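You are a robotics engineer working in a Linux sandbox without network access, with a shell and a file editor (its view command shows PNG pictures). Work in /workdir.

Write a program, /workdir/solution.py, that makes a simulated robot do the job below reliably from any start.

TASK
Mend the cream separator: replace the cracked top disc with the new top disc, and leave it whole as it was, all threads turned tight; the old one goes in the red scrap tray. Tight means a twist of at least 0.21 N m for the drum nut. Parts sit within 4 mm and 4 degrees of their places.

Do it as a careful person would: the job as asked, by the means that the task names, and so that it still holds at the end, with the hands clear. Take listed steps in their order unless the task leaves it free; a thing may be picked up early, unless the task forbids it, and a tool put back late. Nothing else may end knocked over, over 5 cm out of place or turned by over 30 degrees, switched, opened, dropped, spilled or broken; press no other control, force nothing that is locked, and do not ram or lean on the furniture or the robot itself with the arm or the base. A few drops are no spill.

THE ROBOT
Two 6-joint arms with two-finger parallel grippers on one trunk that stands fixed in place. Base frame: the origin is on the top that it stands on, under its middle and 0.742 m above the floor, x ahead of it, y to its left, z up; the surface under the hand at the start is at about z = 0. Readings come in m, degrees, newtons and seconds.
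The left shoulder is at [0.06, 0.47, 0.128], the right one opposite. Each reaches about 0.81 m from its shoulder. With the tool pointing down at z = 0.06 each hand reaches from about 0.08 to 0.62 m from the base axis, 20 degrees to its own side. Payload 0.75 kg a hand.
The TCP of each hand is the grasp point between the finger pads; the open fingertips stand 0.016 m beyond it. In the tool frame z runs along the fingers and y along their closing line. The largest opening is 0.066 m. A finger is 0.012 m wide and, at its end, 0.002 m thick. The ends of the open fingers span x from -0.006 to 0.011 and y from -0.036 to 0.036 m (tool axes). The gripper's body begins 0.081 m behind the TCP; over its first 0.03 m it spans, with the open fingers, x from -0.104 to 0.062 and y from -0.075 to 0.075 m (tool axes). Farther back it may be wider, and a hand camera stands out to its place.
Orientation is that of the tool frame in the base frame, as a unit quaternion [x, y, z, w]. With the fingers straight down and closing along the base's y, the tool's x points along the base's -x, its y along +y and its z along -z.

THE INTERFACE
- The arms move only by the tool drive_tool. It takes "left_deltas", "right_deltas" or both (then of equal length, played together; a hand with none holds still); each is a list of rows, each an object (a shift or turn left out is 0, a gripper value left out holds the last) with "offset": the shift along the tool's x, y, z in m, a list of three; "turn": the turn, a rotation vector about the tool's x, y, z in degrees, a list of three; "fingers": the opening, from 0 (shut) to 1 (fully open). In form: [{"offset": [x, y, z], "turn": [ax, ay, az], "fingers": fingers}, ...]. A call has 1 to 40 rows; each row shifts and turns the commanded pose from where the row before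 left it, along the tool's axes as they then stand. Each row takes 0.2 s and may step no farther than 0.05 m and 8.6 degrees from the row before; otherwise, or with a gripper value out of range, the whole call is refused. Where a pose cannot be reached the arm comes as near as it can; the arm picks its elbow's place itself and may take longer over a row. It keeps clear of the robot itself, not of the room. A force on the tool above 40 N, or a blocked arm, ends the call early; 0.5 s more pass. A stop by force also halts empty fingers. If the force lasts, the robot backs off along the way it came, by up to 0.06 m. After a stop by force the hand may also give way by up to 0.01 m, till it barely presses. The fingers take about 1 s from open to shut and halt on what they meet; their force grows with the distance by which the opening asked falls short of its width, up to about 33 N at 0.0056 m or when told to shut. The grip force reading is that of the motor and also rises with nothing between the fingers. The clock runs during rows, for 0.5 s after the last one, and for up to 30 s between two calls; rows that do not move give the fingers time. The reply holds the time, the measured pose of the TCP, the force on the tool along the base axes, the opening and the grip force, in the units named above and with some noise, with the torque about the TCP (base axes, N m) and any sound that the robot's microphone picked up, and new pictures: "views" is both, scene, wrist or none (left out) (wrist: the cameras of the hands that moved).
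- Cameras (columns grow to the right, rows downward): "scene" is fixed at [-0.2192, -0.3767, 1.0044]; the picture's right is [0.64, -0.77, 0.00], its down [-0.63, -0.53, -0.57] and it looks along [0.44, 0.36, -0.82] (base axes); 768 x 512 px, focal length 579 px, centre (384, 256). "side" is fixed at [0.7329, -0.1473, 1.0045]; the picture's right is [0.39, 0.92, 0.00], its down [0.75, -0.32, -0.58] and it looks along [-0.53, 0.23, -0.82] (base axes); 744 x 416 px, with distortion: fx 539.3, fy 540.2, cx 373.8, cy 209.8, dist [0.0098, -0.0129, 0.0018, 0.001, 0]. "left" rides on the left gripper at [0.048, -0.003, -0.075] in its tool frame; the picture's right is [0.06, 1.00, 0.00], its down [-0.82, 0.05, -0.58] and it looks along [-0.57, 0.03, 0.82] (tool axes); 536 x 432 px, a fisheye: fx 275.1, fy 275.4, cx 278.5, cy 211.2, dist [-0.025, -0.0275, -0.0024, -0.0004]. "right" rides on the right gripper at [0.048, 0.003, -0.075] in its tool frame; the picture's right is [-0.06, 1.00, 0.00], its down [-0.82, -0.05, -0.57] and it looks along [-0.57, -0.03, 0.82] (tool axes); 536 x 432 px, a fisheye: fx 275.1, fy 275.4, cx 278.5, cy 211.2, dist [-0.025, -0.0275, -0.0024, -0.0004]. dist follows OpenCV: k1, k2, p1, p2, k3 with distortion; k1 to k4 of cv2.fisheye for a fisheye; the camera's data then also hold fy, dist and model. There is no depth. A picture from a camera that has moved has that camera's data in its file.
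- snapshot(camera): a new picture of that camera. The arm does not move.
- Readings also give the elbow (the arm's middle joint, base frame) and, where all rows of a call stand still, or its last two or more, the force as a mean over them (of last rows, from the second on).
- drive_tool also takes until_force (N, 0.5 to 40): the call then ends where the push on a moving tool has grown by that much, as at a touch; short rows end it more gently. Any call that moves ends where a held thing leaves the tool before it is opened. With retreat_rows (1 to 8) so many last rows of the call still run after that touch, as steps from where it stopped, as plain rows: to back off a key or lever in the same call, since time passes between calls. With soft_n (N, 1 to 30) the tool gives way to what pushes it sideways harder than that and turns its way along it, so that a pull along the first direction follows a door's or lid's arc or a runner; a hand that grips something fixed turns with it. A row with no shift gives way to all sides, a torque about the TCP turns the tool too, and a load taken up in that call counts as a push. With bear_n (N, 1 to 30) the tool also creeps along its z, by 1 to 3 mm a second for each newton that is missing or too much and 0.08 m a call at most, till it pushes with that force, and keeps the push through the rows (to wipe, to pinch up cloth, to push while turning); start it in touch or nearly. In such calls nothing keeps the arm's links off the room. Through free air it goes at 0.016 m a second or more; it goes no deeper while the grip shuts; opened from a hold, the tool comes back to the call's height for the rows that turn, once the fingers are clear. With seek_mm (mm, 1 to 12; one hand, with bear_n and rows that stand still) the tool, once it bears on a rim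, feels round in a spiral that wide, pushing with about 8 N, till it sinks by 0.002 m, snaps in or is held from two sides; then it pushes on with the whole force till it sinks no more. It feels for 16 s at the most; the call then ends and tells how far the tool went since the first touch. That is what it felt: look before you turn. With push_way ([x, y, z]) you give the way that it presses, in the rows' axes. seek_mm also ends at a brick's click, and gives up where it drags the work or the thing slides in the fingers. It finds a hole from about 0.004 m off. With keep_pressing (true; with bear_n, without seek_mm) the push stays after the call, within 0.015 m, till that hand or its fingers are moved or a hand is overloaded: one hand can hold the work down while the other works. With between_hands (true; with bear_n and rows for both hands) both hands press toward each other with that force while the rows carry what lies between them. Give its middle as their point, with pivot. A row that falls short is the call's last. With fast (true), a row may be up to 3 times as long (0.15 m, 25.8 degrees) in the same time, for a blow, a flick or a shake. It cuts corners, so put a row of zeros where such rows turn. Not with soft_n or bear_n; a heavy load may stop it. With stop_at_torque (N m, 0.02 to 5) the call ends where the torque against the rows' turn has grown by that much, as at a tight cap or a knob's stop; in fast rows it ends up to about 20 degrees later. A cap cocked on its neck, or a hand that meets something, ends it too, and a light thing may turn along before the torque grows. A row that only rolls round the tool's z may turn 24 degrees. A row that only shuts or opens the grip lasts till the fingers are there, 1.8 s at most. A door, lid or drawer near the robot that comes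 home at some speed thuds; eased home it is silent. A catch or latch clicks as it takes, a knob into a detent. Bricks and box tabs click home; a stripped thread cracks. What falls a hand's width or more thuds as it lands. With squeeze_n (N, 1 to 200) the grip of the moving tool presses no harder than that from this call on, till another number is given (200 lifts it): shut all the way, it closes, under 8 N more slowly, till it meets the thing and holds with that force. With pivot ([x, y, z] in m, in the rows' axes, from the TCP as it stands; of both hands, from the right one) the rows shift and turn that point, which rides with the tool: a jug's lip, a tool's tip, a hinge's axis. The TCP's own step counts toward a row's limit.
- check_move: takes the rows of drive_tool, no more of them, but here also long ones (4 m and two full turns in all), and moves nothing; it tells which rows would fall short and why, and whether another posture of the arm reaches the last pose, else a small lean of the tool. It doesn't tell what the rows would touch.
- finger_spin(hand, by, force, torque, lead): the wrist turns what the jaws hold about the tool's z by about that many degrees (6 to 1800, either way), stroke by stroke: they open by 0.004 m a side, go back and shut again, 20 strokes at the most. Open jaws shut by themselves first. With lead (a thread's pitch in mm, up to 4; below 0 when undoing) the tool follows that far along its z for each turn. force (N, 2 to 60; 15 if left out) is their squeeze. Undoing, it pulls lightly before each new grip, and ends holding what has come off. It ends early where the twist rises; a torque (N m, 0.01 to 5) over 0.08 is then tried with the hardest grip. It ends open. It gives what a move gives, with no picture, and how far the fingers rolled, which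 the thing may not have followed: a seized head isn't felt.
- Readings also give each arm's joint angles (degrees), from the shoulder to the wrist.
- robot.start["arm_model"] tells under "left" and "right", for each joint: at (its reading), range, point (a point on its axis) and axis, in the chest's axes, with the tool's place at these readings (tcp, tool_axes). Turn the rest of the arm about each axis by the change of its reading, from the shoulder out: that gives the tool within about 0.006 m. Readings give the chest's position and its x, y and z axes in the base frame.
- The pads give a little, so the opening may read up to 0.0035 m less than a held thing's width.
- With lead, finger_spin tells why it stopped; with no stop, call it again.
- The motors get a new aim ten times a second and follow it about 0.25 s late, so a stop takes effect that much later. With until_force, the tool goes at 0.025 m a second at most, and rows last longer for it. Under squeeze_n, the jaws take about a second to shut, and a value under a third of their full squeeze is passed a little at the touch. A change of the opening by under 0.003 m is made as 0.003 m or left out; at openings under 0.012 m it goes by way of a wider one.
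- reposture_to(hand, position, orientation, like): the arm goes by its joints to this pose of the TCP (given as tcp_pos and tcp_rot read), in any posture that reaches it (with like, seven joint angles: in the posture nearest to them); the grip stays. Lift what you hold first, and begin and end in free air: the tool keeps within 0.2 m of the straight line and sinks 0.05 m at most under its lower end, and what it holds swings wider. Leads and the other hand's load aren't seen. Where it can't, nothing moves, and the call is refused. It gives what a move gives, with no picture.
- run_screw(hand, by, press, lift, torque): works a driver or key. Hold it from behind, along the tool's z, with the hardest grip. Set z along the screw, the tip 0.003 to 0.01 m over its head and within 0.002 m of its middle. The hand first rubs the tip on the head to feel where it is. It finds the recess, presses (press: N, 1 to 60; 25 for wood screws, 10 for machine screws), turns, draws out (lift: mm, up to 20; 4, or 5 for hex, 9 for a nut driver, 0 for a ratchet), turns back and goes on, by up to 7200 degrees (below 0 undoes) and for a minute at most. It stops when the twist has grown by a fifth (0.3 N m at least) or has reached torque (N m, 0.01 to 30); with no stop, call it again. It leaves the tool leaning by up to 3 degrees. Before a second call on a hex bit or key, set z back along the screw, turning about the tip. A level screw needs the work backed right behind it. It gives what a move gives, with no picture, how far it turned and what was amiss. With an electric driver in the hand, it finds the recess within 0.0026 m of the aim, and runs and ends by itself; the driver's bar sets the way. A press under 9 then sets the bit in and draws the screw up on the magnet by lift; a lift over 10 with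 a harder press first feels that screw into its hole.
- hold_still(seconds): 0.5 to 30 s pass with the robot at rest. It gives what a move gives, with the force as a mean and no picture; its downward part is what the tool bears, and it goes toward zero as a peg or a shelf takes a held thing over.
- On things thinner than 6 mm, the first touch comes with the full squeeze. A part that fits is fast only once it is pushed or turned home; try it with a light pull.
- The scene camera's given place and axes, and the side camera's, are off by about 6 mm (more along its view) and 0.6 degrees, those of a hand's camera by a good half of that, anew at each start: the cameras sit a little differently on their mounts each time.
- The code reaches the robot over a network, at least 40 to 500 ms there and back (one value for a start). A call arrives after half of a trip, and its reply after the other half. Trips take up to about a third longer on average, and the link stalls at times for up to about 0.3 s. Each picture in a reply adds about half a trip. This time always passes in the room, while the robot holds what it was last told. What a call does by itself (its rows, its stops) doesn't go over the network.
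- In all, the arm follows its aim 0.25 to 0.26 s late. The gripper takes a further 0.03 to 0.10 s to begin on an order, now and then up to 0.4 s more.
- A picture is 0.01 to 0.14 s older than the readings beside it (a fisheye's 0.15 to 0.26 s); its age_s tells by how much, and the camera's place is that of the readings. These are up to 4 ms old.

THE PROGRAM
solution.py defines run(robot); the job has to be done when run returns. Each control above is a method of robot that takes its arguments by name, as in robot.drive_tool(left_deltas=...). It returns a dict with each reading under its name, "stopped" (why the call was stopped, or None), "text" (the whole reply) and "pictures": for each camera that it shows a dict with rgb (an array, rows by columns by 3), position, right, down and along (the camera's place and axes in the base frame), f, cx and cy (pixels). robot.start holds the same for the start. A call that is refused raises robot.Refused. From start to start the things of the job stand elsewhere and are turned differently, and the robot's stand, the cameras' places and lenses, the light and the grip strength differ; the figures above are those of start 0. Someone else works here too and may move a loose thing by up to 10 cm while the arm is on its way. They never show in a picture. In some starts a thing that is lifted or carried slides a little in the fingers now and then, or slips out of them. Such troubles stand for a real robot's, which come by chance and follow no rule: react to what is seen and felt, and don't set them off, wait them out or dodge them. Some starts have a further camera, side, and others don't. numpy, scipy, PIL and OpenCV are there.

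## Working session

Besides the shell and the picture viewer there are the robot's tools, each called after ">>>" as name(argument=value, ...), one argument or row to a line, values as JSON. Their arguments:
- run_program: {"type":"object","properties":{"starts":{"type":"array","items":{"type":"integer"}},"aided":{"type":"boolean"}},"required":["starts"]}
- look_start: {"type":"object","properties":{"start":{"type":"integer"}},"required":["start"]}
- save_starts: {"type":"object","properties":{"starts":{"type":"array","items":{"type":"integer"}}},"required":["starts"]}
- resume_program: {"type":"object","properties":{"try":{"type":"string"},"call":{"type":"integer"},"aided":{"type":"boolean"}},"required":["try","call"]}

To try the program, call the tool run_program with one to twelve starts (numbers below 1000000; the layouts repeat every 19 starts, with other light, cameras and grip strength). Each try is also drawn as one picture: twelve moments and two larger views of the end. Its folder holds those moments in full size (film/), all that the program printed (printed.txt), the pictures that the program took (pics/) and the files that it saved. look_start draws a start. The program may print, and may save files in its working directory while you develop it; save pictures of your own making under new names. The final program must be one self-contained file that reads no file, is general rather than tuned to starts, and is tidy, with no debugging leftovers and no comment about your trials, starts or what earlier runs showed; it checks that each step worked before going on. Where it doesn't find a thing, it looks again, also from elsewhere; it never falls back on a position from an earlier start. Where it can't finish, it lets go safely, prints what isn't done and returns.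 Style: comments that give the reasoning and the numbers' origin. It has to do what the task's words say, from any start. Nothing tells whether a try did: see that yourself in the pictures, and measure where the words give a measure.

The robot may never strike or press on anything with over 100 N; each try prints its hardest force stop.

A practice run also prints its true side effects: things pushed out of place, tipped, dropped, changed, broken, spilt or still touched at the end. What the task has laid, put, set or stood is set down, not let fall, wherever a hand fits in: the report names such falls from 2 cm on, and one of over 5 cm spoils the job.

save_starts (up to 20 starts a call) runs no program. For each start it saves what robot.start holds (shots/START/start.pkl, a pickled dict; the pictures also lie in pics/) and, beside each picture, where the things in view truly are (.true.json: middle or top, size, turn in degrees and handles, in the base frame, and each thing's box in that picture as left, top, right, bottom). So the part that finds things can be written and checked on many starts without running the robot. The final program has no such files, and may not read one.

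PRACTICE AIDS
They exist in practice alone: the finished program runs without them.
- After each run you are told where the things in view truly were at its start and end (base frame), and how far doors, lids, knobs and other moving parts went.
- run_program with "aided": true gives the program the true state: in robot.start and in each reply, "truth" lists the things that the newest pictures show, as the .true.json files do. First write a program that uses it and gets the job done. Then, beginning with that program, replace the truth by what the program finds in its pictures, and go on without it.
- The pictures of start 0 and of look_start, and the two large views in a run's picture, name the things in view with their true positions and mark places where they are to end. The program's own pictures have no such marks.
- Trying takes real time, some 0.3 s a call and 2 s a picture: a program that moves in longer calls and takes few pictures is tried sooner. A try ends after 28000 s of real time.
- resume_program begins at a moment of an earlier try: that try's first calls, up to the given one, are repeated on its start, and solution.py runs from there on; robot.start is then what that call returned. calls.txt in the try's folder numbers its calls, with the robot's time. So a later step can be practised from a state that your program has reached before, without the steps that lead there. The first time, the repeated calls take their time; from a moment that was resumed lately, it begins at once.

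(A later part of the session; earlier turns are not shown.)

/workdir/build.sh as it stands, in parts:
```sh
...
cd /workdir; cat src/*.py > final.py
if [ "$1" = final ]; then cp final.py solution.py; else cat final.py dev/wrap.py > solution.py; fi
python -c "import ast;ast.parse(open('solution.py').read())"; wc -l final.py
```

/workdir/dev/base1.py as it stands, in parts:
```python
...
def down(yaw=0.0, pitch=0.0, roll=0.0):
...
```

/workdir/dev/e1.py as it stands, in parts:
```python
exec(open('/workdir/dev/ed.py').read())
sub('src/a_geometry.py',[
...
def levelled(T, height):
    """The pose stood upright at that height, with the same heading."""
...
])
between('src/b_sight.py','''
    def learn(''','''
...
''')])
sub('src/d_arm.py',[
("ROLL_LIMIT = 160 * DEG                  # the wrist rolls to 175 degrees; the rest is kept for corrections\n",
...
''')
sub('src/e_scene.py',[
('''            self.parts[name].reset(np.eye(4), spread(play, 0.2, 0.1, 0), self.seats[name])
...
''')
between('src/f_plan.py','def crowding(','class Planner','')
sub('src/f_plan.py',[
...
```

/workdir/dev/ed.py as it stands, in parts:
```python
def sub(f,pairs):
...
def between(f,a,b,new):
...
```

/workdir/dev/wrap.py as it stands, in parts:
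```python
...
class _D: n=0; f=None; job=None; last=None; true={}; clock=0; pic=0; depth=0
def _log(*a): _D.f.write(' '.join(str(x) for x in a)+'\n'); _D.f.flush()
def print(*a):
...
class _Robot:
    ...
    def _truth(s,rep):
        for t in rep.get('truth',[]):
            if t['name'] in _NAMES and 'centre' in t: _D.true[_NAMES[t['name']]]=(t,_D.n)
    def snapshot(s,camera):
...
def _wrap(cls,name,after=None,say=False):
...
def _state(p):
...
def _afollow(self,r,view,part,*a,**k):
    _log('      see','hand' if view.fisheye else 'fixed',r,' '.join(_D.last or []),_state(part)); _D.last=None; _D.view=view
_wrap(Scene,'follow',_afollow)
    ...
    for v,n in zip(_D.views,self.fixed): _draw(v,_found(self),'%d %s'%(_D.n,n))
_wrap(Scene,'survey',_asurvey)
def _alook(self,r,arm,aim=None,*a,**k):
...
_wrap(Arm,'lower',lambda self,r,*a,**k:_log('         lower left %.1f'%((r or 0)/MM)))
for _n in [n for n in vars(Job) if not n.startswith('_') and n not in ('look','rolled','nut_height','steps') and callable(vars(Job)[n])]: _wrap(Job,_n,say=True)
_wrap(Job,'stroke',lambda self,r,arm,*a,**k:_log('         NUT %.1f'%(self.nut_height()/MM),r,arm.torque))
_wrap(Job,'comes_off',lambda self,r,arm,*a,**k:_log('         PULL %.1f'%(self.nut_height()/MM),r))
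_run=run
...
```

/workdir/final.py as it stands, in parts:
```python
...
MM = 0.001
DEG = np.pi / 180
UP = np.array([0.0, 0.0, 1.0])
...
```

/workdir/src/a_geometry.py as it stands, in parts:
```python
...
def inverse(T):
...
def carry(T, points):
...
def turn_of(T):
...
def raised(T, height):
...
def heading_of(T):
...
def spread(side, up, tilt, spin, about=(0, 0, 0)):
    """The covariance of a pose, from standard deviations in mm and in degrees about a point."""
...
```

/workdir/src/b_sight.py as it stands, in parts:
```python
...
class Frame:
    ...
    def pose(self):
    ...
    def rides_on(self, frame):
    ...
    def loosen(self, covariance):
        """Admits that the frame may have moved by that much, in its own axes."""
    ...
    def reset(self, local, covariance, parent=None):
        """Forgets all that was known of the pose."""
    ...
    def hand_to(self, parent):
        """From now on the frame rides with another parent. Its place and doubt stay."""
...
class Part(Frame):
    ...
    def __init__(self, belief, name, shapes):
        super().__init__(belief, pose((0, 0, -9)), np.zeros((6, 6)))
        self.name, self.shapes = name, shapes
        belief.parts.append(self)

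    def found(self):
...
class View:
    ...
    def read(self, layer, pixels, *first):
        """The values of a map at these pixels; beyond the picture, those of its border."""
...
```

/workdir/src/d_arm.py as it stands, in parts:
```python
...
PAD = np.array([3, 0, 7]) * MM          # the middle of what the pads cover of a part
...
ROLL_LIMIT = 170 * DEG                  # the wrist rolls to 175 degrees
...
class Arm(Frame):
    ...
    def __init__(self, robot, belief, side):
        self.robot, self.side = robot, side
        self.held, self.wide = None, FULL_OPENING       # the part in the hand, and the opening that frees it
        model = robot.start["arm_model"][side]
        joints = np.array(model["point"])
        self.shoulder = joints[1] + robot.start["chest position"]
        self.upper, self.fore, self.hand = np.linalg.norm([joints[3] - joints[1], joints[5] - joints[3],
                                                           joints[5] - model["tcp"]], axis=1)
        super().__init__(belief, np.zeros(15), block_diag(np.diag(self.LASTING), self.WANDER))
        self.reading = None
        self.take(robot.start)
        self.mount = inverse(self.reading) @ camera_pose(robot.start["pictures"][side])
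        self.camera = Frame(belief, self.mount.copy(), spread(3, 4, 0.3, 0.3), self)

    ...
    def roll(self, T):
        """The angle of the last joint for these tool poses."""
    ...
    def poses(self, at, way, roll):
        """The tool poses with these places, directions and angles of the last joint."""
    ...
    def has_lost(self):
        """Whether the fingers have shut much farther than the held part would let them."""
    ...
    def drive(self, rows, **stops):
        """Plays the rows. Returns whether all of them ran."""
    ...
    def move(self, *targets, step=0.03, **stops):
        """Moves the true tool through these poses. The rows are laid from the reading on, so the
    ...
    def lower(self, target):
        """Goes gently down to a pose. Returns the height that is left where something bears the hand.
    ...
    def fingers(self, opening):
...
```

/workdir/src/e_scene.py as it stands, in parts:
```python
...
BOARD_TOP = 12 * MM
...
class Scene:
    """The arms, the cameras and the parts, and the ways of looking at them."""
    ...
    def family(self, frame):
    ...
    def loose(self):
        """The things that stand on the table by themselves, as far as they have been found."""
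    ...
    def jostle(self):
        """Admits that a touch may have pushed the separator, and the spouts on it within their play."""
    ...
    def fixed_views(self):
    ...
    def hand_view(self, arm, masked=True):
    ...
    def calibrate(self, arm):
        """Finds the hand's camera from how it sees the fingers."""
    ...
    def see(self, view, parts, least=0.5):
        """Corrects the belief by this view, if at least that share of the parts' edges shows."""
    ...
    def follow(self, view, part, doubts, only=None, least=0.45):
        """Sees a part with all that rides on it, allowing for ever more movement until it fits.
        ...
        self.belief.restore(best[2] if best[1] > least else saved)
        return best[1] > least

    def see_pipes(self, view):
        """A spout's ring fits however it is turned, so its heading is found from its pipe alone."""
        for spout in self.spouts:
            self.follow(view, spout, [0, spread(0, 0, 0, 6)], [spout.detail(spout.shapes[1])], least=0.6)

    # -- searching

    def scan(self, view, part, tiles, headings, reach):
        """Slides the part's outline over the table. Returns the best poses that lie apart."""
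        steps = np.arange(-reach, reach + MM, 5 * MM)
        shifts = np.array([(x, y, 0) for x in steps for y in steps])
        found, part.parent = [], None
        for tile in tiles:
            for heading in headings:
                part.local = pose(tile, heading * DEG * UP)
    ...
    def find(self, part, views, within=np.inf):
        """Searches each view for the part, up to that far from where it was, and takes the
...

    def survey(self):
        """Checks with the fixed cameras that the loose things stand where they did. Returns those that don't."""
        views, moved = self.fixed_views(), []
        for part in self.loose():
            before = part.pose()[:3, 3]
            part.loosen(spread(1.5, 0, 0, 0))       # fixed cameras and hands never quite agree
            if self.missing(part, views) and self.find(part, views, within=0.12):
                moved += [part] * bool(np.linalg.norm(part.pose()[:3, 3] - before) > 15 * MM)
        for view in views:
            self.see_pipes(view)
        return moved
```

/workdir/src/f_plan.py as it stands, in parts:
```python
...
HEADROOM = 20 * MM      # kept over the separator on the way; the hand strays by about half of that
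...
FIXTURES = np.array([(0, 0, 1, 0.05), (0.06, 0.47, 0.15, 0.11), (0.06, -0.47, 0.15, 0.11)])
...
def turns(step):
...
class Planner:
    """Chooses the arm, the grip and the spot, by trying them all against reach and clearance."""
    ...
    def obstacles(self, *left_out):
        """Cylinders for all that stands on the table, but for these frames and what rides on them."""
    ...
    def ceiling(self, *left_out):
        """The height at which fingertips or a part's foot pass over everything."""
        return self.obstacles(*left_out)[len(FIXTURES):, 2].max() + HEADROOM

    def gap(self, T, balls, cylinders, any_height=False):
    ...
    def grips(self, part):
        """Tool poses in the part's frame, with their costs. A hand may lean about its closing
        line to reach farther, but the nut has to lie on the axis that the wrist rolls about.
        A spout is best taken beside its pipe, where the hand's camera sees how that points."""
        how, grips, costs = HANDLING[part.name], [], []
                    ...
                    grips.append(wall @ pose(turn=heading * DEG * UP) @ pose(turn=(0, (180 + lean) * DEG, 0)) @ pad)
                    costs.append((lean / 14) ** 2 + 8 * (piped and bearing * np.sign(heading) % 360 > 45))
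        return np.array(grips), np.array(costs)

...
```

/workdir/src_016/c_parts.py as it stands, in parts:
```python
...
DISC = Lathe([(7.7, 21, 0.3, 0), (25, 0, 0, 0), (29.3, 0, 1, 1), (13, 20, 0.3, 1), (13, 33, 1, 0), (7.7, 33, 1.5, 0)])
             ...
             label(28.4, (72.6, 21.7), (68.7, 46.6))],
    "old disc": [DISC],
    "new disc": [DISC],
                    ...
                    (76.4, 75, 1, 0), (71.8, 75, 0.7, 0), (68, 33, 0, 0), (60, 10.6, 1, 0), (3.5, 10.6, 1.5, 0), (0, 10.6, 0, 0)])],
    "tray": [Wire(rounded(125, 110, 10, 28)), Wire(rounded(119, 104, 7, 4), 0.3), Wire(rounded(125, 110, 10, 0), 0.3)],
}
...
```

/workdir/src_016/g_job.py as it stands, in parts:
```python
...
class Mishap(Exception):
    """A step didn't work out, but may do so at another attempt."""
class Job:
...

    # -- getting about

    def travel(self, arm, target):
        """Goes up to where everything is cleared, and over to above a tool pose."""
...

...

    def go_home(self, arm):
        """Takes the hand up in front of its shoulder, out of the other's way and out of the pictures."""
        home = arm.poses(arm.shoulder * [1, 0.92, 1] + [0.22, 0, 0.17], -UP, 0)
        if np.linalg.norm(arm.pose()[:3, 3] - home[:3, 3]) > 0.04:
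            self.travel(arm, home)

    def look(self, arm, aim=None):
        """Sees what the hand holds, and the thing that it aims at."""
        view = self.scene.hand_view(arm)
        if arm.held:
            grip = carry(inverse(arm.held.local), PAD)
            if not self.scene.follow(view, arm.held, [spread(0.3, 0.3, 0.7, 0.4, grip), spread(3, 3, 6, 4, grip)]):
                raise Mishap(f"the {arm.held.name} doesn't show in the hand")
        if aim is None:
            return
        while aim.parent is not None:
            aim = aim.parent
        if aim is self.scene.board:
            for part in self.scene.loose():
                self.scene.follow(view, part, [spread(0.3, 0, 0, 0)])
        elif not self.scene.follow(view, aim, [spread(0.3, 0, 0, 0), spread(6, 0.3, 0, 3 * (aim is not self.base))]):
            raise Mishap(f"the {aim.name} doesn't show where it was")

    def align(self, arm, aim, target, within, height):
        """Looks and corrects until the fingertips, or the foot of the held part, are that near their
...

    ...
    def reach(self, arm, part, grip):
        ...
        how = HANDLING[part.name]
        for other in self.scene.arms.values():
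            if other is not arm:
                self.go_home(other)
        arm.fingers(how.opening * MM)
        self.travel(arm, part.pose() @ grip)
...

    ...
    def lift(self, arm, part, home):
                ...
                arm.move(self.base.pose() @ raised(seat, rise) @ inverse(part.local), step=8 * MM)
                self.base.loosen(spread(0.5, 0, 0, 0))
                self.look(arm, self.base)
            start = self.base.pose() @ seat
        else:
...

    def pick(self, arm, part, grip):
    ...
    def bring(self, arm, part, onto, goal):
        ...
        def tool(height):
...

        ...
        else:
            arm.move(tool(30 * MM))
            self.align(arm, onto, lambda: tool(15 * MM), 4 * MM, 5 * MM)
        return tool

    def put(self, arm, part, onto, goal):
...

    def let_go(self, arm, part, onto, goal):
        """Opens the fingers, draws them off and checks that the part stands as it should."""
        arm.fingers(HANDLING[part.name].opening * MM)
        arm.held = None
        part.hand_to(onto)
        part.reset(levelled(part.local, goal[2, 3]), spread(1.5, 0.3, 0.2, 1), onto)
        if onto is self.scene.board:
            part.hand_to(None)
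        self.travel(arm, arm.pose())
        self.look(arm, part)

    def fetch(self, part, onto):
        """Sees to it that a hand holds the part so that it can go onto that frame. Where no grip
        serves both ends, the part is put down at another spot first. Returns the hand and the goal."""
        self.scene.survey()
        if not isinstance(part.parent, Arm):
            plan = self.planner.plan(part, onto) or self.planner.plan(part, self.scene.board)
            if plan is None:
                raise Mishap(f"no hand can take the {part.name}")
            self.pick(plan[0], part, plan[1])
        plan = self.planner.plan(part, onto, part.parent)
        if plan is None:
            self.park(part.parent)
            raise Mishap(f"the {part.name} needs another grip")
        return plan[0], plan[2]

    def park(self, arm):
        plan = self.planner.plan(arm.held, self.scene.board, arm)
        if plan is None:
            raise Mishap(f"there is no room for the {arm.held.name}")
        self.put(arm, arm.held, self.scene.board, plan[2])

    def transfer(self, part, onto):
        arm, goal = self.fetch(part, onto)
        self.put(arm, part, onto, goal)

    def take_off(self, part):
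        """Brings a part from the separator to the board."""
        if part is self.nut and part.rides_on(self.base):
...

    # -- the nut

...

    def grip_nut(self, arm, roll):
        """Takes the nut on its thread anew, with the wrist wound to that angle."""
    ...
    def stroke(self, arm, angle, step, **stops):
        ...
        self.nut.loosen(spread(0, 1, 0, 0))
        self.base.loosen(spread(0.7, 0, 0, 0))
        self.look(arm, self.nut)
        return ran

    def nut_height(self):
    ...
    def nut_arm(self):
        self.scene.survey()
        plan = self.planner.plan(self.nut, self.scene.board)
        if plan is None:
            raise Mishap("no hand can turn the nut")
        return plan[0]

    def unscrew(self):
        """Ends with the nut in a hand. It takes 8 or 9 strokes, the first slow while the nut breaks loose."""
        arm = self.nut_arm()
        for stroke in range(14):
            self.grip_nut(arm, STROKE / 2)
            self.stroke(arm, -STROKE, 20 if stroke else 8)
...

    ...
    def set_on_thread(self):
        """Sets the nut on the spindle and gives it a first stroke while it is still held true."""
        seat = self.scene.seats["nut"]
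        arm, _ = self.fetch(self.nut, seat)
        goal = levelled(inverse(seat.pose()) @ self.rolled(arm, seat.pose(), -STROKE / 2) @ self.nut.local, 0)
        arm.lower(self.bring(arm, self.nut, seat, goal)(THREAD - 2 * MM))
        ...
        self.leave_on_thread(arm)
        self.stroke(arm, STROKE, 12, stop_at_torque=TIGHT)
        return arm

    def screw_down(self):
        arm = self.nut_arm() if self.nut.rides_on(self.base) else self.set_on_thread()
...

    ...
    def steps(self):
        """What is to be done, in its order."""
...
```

```bash
cd /workdir; cat > dev/e2.py <<'EOF'
exec(open('/workdir/dev/ed.py').read())
sub('src/f_plan.py',[
('''                    costs.append((lean / 14) ** 2 + 8 * (piped and bearing * np.sign(heading) % 360 > 45))
''','''                    costs.append((lean / 14) ** 2 + piped * min(bearing * np.sign(heading) % 360 - 30, 45) / 5)
''')])
between('src/g_job.py','PITCH = ','    # -- getting about','''# The parts in the order in which they go to their places.
ORDER = ("old disc", "new disc", "hood", "nut", "blue spout", "yellow spout", "bowl")
PITCH = 1.75 * MM               # of the nut's right-hand thread
THREAD = 10.5 * MM              # how far the nut rises before it is free
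STROKE = 300 * DEG              # of the wrist, within its stops
# Twists in N m. The reading holds 0.04 of the wrist's friction and 0.03 of noise, so 0.31 is enough for the
# 0.21 asked for. A hard grip slides round the nut at 0.42 or more, so there is mostly room for a reserve.
SNUG, ENOUGH, TIGHT = 0.25, 0.31, 0.38


class Job:
    def __init__(self, robot):
        self.scene = Scene(robot)
        self.planner = Planner(self.scene)
        self.parts, self.base, self.nut = self.scene.parts, self.scene.base, self.scene.parts["nut"]
        self.homes = {**self.scene.seats, "old disc": self.scene.tray}
        self.settings = Counter()       # how often each part has been set on the separator
        self.tightened = False

''')
between('src/g_job.py','    def go_home(','    def align(','''    def go_home(self, arm):
        """Takes the hand up in front of its shoulder, out of the other's way and out of the pictures."""
        if np.linalg.norm(arm.pose()[:3, 3] - arm.home[:3, 3]) > 0.04:
            self.travel(arm, arm.home)

    def look(self, arm, aim=None):
        """Sees what the hand holds, and the thing that it aims at."""
        scene, view = self.scene, self.scene.hand_view(arm)
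        if arm.held:
            grip = carry(inverse(arm.held.local), PAD)
            if not scene.follow(view, arm.held, [spread(0.3, 0.3, 0.7, 0.4, grip), spread(3, 3, 6, 4, grip)]):
                raise Mishap(f"the {arm.held.name} doesn't show in the hand")
        while aim and aim.parent:
            aim = aim.parent
        if aim is scene.board:
            for part in scene.loose():
                scene.follow(view, part, [spread(0.3, 0, 0, 0)])
        elif aim and not scene.follow(view, aim, [spread(0.3, 0, 0, 0), spread(6, 0.3, 0, 3 * (aim is not self.base))]):
            raise Mishap(f"the {aim.name} doesn't show where it was")
        scene.see_pipes(view)
        return view

''')
sub('src/d_arm.py',[('''        super().__init__(belief, np.zeros(15)''','''        self.home = self.poses(self.shoulder * [1, 0.92, 1] + [0.22, 0, 0.17], -UP, 0)
        super().__init__(belief, np.zeros(15)''')])
sub('src/g_job.py',[
('''        for other in self.scene.arms.values():
            if other is not arm:
                self.go_home(other)
''',''),
('''                self.base.loosen(spread(0.5, 0, 0, 0))
                self.look(arm, self.base)
''','''                self.scene.jostle()
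                self.look(arm, self.base)
'''),
('''            arm.move(tool(30 * MM))
''','''            if self.scene.survey():
                raise Mishap("things have been moved on the way")
            arm.move(tool(30 * MM))
'''),
('''            self.base.loosen(spread(0.5, 0, 0, 0))
            if left <''','''            self.scene.jostle()
            if left <'''),
('''        self.base.loosen(spread(0.7, 0, 0, 0))
''','''        self.scene.jostle()
'''),
('''        self.scene.survey()
        plan = self.planner.plan(self.nut, self.scene.board)
''','''        plan = self.planner.plan(self.nut, self.scene.board)
'''),
('''            raise Mishap("no hand can turn the nut")
        return plan[0]
''','''            raise Mishap("no hand can turn the nut")
        return plan.arm
'''),
('''        arm = self.nut_arm()
        for stroke in range(14):
''','''        arm, self.tightened = self.nut_arm(), False
        for stroke in range(14):
'''),
('''        self.stroke(arm, STROKE, 12, stop_at_torque=TIGHT)
''','''        self.stroke(arm, STROKE, 12, stop_at_torque=SNUG)
'''),
])
between('src/g_job.py','    def let_go(','    # -- the nut','''    def let_go(self, arm, part, onto, goal):
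        """Opens the fingers, draws them off and looks how the part has come to stand."""
        arm.held = None
        arm.fingers(arm.wide)
        part.hand_to(onto)
        part.reset(levelled(part.local, goal[2, 3]), spread(1.5, 0.3, 0.2, 1), onto)
        if onto is self.scene.board:
            part.hand_to(None)
        self.settings[part] += onto.rides_on(self.base)
        self.travel(arm, arm.pose())
        if not self.scene.follow(self.look(arm, part), part, [0, spread(3, 3, 4, 0)]):
            raise Mishap(f"the {part.name} doesn't show where it was set down")

    def fetch(self, part, onto):
        """Sees to it that a hand holds the part so that it can go onto that frame, and returns the plan
        for that. Where no grip serves both ends, the part is put down at another spot first."""
        if not isinstance(part.parent, Arm):
            plan = self.planner.plan(part, onto) or self.planner.plan(part, self.scene.board)
            if plan is None:
                raise Mishap(f"no hand can take the {part.name}")
            self.pick(plan.arm, part, plan.grip)
        plan = self.planner.plan(part, onto, part.parent)
        if plan is None:
            self.park(part.parent)
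            raise Mishap(f"the {part.name} needs another grip")
        return plan

    def park(self, arm):
        plan = self.planner.plan(arm.held, self.scene.board, arm)
        if plan is None:
            raise Mishap(f"there is no room for the {arm.held.name}")
        self.put(arm, arm.held, self.scene.board, plan.goal)

    def transfer(self, part, onto):
        plan = self.fetch(part, onto)
        self.put(plan.arm, part, onto, plan.goal)

''')
sub('src/g_job.py',[('''        arm, _ = self.fetch(self.nut, seat)
''','''        arm = self.fetch(self.nut, seat).arm
''')])
between('src/g_job.py','    def screw_down(',None,'''    def tighten(self, arm):
        """Turns on in steps that add about 0.04 N m each, and returns the highest twist read at rest."""
        twist = 0
        for _ in range(16):
            if twist >= TIGHT or arm.roll(arm.reading) > ROLL_LIMIT:
                break
            arm.drive([{"turn": [0, 0, 1.5]}, {}, {}, {}])
            twist = max(twist, arm.twist)
        return twist

    def screw_down(self):
        """Runs the nut down, slowly on its last two turns. A cocked nut jams too, so the twist only counts at its seat."""
        arm, twists = self.nut_arm() if self.nut.rides_on(self.base) else self.set_on_thread(), []
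        for stroke in range(14):
            self.grip_nut(arm, -STROKE / 2)
            self.stroke(arm, STROKE, 12 if self.nut_height() > 2.5 * MM else 3, stop_at_torque=SNUG)
            if self.nut_height() < 1.5 * MM:
                twists.append(self.tighten(arm))
                self.tightened = twists[-1] >= TIGHT or sum(twist >= ENOUGH for twist in twists) > 1
            if self.tightened:
                return
            if stroke >= 3 and self.nut_height() > THREAD - 3 * MM:
                self.unscrew()
                raise Mishap("the nut hasn't taken its thread")
        raise Mishap("the nut doesn't get tight")

    # -- keeping track

    def search(self, part):
        """Looks for a part with the fixed cameras, and then with each free hand from above the table."""
        if self.scene.find(part, self.scene.fixed_views()):
            return
        for arm in self.scene.arms.values():
            for share in () if arm.held else (1, 0.6, 0.2):
                arm.move(arm.poses(arm.home[:3, 3] * [1.2, share, 1], -UP, 0))
                found = self.scene.find(part, [self.scene.hand_view(arm)] + self.scene.fixed_views())
                arm.move(arm.home)
                if found:
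                    return
        raise Mishap(f"the {part.name} isn't found")

    def retrieve(self, arm):
        """Gives up a part that has left the hand, and looks whether it has fallen back on its seat."""
        part, arm.held = arm.held, None
        seat = self.scene.seats[part.name]
        place = inverse(seat.pose()) @ part.pose()
        part.hand_to(None)
        arm.fingers(arm.wide)
        self.travel(arm, arm.pose())
        part.reset(pose(THREAD * UP * (part is self.nut), heading_of(place) * UP), spread(1.5, 1, 0.5, 5), seat)
        views = [self.scene.hand_view(arm)] + self.scene.fixed_views()
        if np.linalg.norm(place[:2, 3]) > 0.04 or not self.scene.follow(views[0], part, [0, spread(4, 6, 6, 0)], least=0.6):
            part.forget()

    def take_stock(self):
        """Gets the hands clear and finds out where everything is."""
        scene = self.scene
        for arm in scene.arms.values():
            if arm.has_lost():
                self.retrieve(arm)
            elif not arm.held and arm.opening < arm.wide - 3 * MM:
                arm.fingers(arm.wide)
            self.go_home(arm)
        if not self.base.found():
            self.search(self.base)
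            scene.see_board()
        for part in scene.moved():
            print(f"The {part.name} has been moved.")
        for part in (scene.tray, *self.parts.values()):
            if not part.found():
                self.search(part)

    def in_place(self, part):
        """Whether a part is where it is to end. The task allows 4 mm and 4 degrees. At first less is
        let pass; after each new setting a little more, since the pictures err by a mm or a degree."""
        if part.parent is not self.homes[part.name]:
            return False
        if part is self.nut or part.parent is self.scene.tray:
            return part is not self.nut or self.tightened
        turn = turn_of(part.local) if part in self.scene.spouts else np.cross(UP, part.local[:3, 2])
        return max(np.linalg.norm(part.local[:3, 3]) / MM, np.linalg.norm(turn) / DEG) < 2 + 0.6 * max(self.settings[part], 1)

    def undone(self):
        """The first part that isn't in its place, and all that come after it."""
        parts = [self.parts[name] for name in ORDER]
        while parts and self.in_place(parts[0]):
            parts.pop(0)
        return parts

    # -- all of it

    def advance(self, part, *later):
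        """Does the next step toward getting a part to its place: what lies over it comes off first, from the top down."""
        for arm in self.scene.arms.values():
            if arm.held not in (None, part):
                return self.park(arm)
        over = [other for other in later if other.rides_on(self.base)]
        if over:
            if over[-1] is self.nut:
                self.unscrew()
            self.transfer(over[-1], self.scene.board)
        elif part is self.nut:
            self.screw_down()
        else:
            self.transfer(part, self.homes[part.name])

    def work(self):
        """The job takes twelve steps. Each is chosen from how things stand, which also mends what went wrong."""
        for arm in self.scene.arms.values():
            self.scene.calibrate(arm)
            arm.fingers(20 * MM)
            self.scene.calibrate(arm)
            arm.move(arm.home)
        failures = 0
        for _ in range(45):
            try:
                self.take_stock()
                if not self.undone():
                    return
                self.advance(*self.undone())
                failures = 0
            except Mishap as mishap:
                print(f"Looking again, since {mishap}.")
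                failures += 1
                if failures > 5:
                    return

    def leave(self):
        """Sets down what is still held, by feel, and gets the hands clear."""
        for arm in self.scene.arms.values():
            with suppress(Mishap):
                if arm.held:
                    plan = self.planner.plan(arm.held, self.scene.board, arm)
                    if plan:
                        self.travel(arm, self.scene.board.pose() @ plan.goal @ inverse(arm.held.local))
                    arm.lower(raised(arm.pose(), -arm.held.pose()[2, 3]))
            with suppress(Mishap):
                if arm.held:
                    arm.held.hand_to(None)
                arm.held = None
                arm.fingers(arm.wide)
                self.go_home(arm)


def run(robot):
    job = Job(robot)
    job.work()
    job.leave()
    undone = [part.name for part in job.undone() if not job.in_place(part)]
    print(f"Not done, as these aren't in place: {', '.join(undone)}." if undone else "The separator is mended.")
''')
sub('src/b_sight.py',[('''        super().__init__(belief, pose((0, 0, -9)), np.zeros((6, 6)))
        self.name, self.shapes = name, shapes
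        belief.parts.append(self)
''','''        super().__init__(belief, np.eye(4), np.zeros((6, 6)))
        self.name, self.shapes = name, shapes
        belief.parts.append(self)
        self.forget()

    def forget(self):
        self.reset(pose(-9 * UP), np.zeros((6, 6)))
''')])
sub('src/e_scene.py',[('''    def survey(self):''','''    def moved(self):'''),
('''    # -- searching
''','''    def see_board(self):
        """The separator stands in the middle of its board."""
        self.board.reset(pose(-BOARD_TOP * UP), spread(10, 0, 0, 3), self.base)
        self.board.hand_to(None)
        for view in self.fixed_views():
            self.see(view, [self.board], least=0.3)

    # -- searching
''')])
sub('src/g_job.py',[("if self.scene.survey():","if self.scene.moved():")])
sub('src/f_plan.py',[('''        return self.obstacles(*left_out)[len(FIXTURES):, 2].max() + HEADROOM
''','''        return self.obstacles(*left_out)[len(FIXTURES):, 2].max(initial=0) + HEADROOM
''')])
sub('dev/wrap.py',[("_wrap(Scene,'survey',_asurvey)","_wrap(Scene,'moved',_asurvey)"),
("('look','rolled','nut_height','steps')","('look','rolled','nut_height','in_place','undone')"),
("""    _log('      see','hand' if view.fisheye else 'fixed',r,' '.join(_D.last or []),_state(part)); _D.last=None; _D.view=view""",
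"""    pipe=k.get('least')==0.6 and len(a)>1
    if r or any(not x.startswith('-inf') for x in _D.last or []): _log('      see','hand' if view.fisheye else 'fixed',r,' '.join(_D.last or []),'PIPE' if pipe else '',_state(part), ('rel %s %s'%((part.local[:3,3]/MM).round(1),(turn_of(part.local)/DEG).round(1)) if part.parent is not None and not isinstance(part.parent,Arm) else ''), 'seat %.1f'%(heading_of(self.seats[part.name].pose())/DEG) if pipe else '')
    _D.last=None; _D.view=view"""),
("_wrap(Job,'comes_off'","""_wrap(Job,'tighten',lambda self,r,arm,*a,**k:_log('         TWIST',r))
_wrap(Job,'take_stock',lambda self,r,*a,**k:_log('         STOCK',[p.name for p in self.undone()][:1],' | '.join('%s %s %s'%(p.name,(p.local[:3,3]/MM).round(1),(turn_of(p.local)/DEG).round(1)) for p in self.scene.family(self.base)[1:])))
_wrap(Job,'comes_off'"""),
("r,arm.torque))","r,'%.2f'%arm.twist))"),
("if t['name'] in _NAMES","if t['name'] in _NAMES") ,
])
EOF
python dev/e2.py; ./build.sh; export OMP_NUM_THREADS=1 OPENBLAS_NUM_THREADS=1; (python dev/t9.py 0 1 2 3 4 5 6 7 8 9 > /tmp/a.txt &  python dev/t9.py 10 11 12 13 14 15 16 17 18 > /tmp/b.txt; wait); cat /tmp/a.txt /tmp/b.txt
```

```text
1497 final.py
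0 3s bowl l -1.3 L9 r-56>-7 | yell r -0.9 L3 r46>16 b33 | blue l -0.7 L3 r-47>-51 b-33 | nut r 5.7 L0 r2>1 | hood r 1.0 L14 r3>-19 | old  r 1.1 L14 r20>26 | new  r 1.2 L28 r74>20 | hood r 1.0 L14 r-19>3 | nut r 5.7 L0 r1>2 | blue l 0.3 L3 r-51>-47 b-33 | yell r 0.1 L3 r16>46 b33 | bowl l 0.2 L9 r-7>-56
1 2s bowl l -1.3 L9 r-56>-7 | yell r -0.9 L3 r46>16 b33 | blue l -0.7 L3 r-47>-52 b-33 | nut r 5.7 L0 r2>-14 | hood l 1.4 L14 r-3>17 | old  r 1.1 L14 r20>26 | new  r 1.0 L14 r3>3 | hood l 1.4 L14 r17>-3 | nut r 5.7 L0 r-14>2 | blue l 0.3 L3 r-52>-47 b-33 | yell r 0.1 L3 r16>46 b33 | bowl l 0.2 L9 r-7>-56
2 2s bowl r -0.3 L9 r46>8 | yell r 4.6 L8 r-77>37 b-32 | blue l 1.8 L21 r-57>3 b-30 | nut r 4.0 L0 r10>-30 | hood r 3.0 L21 r13>35 | old  r 0.5 L7 r10>-19 | new  r 0.6 L20 r39>-6 | hood r 2.9 L21 r35>13 | nut r 3.1 L0 r-30>10 | blue l 3.4 L21 r3>-57 b-30 | yell r 1.5 L8 r37>-77 b-32 | bowl r 0.1 L9 r8>30
3 2s bowl l -1.4 L9 r-47>2 | yell r 2.4 L21 r55>31 b30 | blue l -0.8 L3 r-38>-36 b-33 | nut l 3.1 L0 r-25>7 | hood l 1.0 L14 r-12>11 | old  r 4.3 L28 r0>-54 | new  l 1.1 L14 r-36>-12 | hood l 1.0 L14 r11>-12 | nut l 3.1 L0 r7>-10 | blue l 0.1 L3 r-36>-38 b-33 | yell r 2.9 L21 r31>55 b30 | bowl l 0.1 L9 r2>-47
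4 3s bowl l -1.3 L9 r-56>-7 | yell r -0.9 L3 r46>16 b33 | blue l -0.7 L3 r-47>-52 b-33 | nut r 5.6 L0 r2>-14 | hood l 1.4 L14 r-3>17 | old  r 1.1 L14 r20>26 | new  r 1.0 L14 r15>3 | hood l 1.4 L14 r17>-3 | nut r 5.6 L0 r-14>2 | blue l 0.3 L3 r-52>-47 b-33 | yell r 0.1 L3 r16>46 b33 | bowl l 0.2 L9 r-7>-56
5 2s bowl r -0.3 L9 r46>8 | yell r 8.7 L28 r-93>-20 b-29 | blue l 1.9 L21 r-57>15 b-30 | nut r 1.4 L0 r-5>-10 | hood r 2.1 L7 r-6>1 | old  r 0.5 L7 r10>-19 | new  r 0.5 L7 r4>-6 | hood r 0.7 L7 r1>-6 | nut r 1.4 L0 r-10>-5 | blue l 3.4 L21 r15>-57 b-30 | yell r 6.7 L28 r-20>-93 b-29 | bowl r 0.1 L9 r8>30
6 2s bowl r -0.3 L9 r46>8 | yell r 8.7 L28 r-93>-20 b-29 | blue l 1.9 L21 r-57>15 b-30 | nut r 1.3 L0 r-5>-10 | hood r 3.5 L14 r-24>-43 | old  r 0.5 L7 r10>-19 | new  r 0.5 L7 r10>-6 | hood r 2.4 L14 r-43>-6 | nut r 1.3 L0 r-10>-5 | blue l 3.4 L21 r15>-57 b-30 | yell r 6.7 L28 r-20>-93 b-29 | bowl r 0.1 L9 r8>30
7 2s bowl l -1.4 L9 r-47>2 | yell r 1.9 L21 r55>-1 b30 | blue l -0.8 L3 r-38>-36 b-33 | nut l 3.1 L0 r-25>7 | hood l 1.0 L14 r-12>11 | old  r 4.4 L28 r0>-69 | new  l 1.1 L14 r-50>-12 | hood l 1.0 L14 r11>-12 | nut l 3.1 L0 r7>-10 | blue l 0.1 L3 r-36>-38 b-33 | yell r 2.9 L21 r-1>55 b30 | bowl l 0.1 L9 r2>-47
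8 2s bowl l -1.4 L9 r-47>2 | yell r 1.9 L21 r55>-1 b30 | blue l -0.8 L3 r-38>-36 b-33 | nut l 3.1 L0 r-25>7 | hood l 1.0 L14 r-12>11 | old  r 4.4 L28 r0>-69 | new  r 4.4 L38 r80>0 | hood l 1.0 L14 r11>-12 | nut l 3.1 L0 r7>-10 | blue l 0.1 L3 r-36>-38 b-33 | yell r 2.9 L21 r-1>55 b30 | bowl l 0.1 L9 r2>-47
9 2s bowl l -1.4 L9 r-47>2 | yell r 1.9 L21 r55>-1 b30 | blue l -0.8 L3 r-38>-36 b-33 | nut l 3.1 L0 r-25>7 | hood l 1.0 L14 r-12>11 | old  r 4.4 L28 r0>-69 | new  l 4.2 L28 r-1>8 | hood l 1.0 L14 r11>-12 | nut l 3.1 L0 r7>-10 | blue l 0.1 L3 r-36>-38 b-33 | yell r 2.9 L21 r-1>55 b30 | bowl l 0.1 L9 r2>-47
10 1s bowl l 1.6 L23 r-64>-25 | yell r 0.2 L3 r38>35 b33 | blue l 2.5 L21 r-57>-31 b-30 | nut r 1.4 L0 r10>-23 | hood r 0.9 L7 r-22>-41 | old  r 0.5 L7 r-6>-15 | new  r 0.5 L19 r21>-6 | hood r 0.8 L7 r-41>-6 | nut r 1.4 L0 r-8>10 | blue l 3.4 L21 r-31>-57 b-30 | yell r 0.3 L3 r35>38 b33 | bowl l 3.1 L23 r3>-64
11 2s bowl r -0.3 L9 r46>8 | yell r 8.7 L28 r-93>-20 b-29 | blue l 1.8 L21 r-57>15 b-30 | nut r 1.4 L0 r-5>-7 | hood r 3.5 L14 r-24>-43 | old  r 0.5 L7 r10>-19 | new  r 0.5 L19 r20>-6 | hood r 2.4 L14 r-43>-6 | nut r 1.4 L0 r-7>-5 | blue l 3.4 L21 r15>-57 b-30 | yell r 6.8 L28 r-20>-93 b-29 | bowl r 0.1 L9 r8>30
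12 2s bowl l -1.4 L9 r-47>2 | yell r 1.9 L21 r55>-1 b30 | blue l -0.8 L3 r-38>-36 b-33 | nut l 3.1 L0 r-25>7 | hood l 1.0 L14 r-12>11 | old  r 4.4 L28 r0>-69 | new  l 4.0 L28 r1>8 | hood l 1.0 L14 r11>-12 | nut l 3.1 L0 r7>-10 | blue l 0.1 L3 r-36>-38 b-33 | yell r 2.9 L21 r-1>55 b30 | bowl l 0.1 L9 r2>-47
13 2s bowl l -1.4 L9 r-47>2 | yell r 1.9 L21 r55>-1 b30 | blue l -0.8 L3 r-38>-36 b-33 | nut l 3.0 L0 r-25>7 | hood l 1.0 L14 r-12>11 | old  r 4.4 L28 r0>-69 | new  r 4.3 L28 r47>0 | hood l 1.0 L14 r11>-12 | nut l 3.0 L0 r7>-10 | blue l 0.1 L3 r-36>-38 b-33 | yell r 2.9 L21 r-1>55 b30 | bowl l 0.1 L9 r2>-47
14 2s bowl r -0.3 L9 r46>8 | yell r 2.6 L3 r-73>-26 b-33 | blue l 1.9 L21 r-57>3 b-30 | nut r 4.0 L0 r10>-30 | hood r 3.0 L21 r13>35 | old  r 0.5 L7 r10>-19 | new  r 0.7 L7 r-36>-6 | hood r 2.9 L21 r35>13 | nut r 3.1 L0 r-30>10 | blue l 3.4 L21 r3>-57 b-30 | yell r 0.4 L3 r-26>-73 b-33 | bowl r 0.1 L9 r8>30
15 2s bowl r -0.3 L9 r46>8 | yell r 8.7 L28 r-93>-20 b-29 | blue l 1.9 L21 r-57>15 b-30 | nut r 1.8 Lnan r40>32 | hood r 3.5 L14 r-24>-43 | old  r 0.5 L7 r10>-19 | new  r 0.5 L7 r3>-6 | hood r 2.4 L14 r-43>-6 | nut r 1.5 Lnan r32>25 | blue l 3.4 L21 r15>-57 b-30 | yell r 6.7 L28 r-20>-93 b-29 | bowl r 0.1 L9 r8>30
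16 2s bowl l -1.4 L9 r-47>2 | yell r 1.9 L21 r55>-1 b30 | blue l -0.8 L3 r-38>-36 b-33 | nut l 3.0 L0 r-25>7 | hood l 1.0 L14 r-12>11 | old  r 4.4 L28 r0>-69 | new  r 4.3 L28 r49>0 | hood l 1.0 L14 r11>-12 | nut l 3.0 L0 r7>-10 | blue l 0.1 L3 r-36>-38 b-33 | yell r 2.9 L21 r-1>55 b30 | bowl l 0.1 L9 r2>-47
17 2s bowl l -1.4 L9 r-47>2 | yell r 1.9 L21 r55>-1 b30 | blue l -0.8 L3 r-38>-36 b-33 | nut l 3.2 L0 r-25>7 | hood l 1.0 L14 r-12>11 | old  r 4.4 L28 r0>-69 | new  r 4.3 L28 r-46>0 | hood l 1.0 L14 r11>-12 | nut l 3.2 L0 r7>-10 | blue l 0.1 L3 r-36>-38 b-33 | yell r 2.9 L21 r-1>55 b30 | bowl l 0.1 L9 r2>-47
18 2s bowl r -0.2 L9 r46>-3 | yell r 8.7 L28 r-93>-20 b-29 | blue l 1.8 L21 r-57>15 b-30 | nut r 1.4 L0 r-5>-2 | hood r 1.0 L7 r-22>-41 | old  r 0.5 L7 r10>-19 | new  r 0.5 L7 r-7>-6 | hood r 0.8 L7 r-41>-6 | nut r 1.4 L0 r-2>-5 | blue l 3.4 L21 r15>-57 b-30 | yell r 6.8 L28 r-20>-93 b-29 | bowl r 0.1 L9 r-3>30/workdir/dev/t9.py:15: RuntimeWarning: invalid value encountered in arccos
  out.append('%s %s %.1f L%.0f r%.0f>%.0f'%(n[:4],arm.side[0],cost,np.degrees(np.arccos(-T0[2,2])),arm.roll(T0)/DEG,arm.roll(T1)/DEG)+(' b%.0f'%(np.degrees(np.arctan2(g[1,3],g[0,3]))) if 'spout' in n else ''))
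```

```bash
cd /workdir; python - <<'EOF'
exec(open('/workdir/dev/ed.py').read())
s=open('src/c_parts.py').read()
i=s.index('    "tray": [Wire'); j=s.index('\n',i)+1; line=s[i:j]; s=s[:i]+s[j:]
s=s.replace('    "old disc": [DISC],',line+'    "old disc": [DISC],'); open('src/c_parts.py','w').write(s)
sub('src/g_job.py',[("for part in (scene.tray, *self.parts.values()):","for part in self.parts.values():")])
EOF
./build.sh; python -m pyflakes final.py 2>&1 | head
```

```text
1497 final.py
python3.13: No module named pyflakes
```

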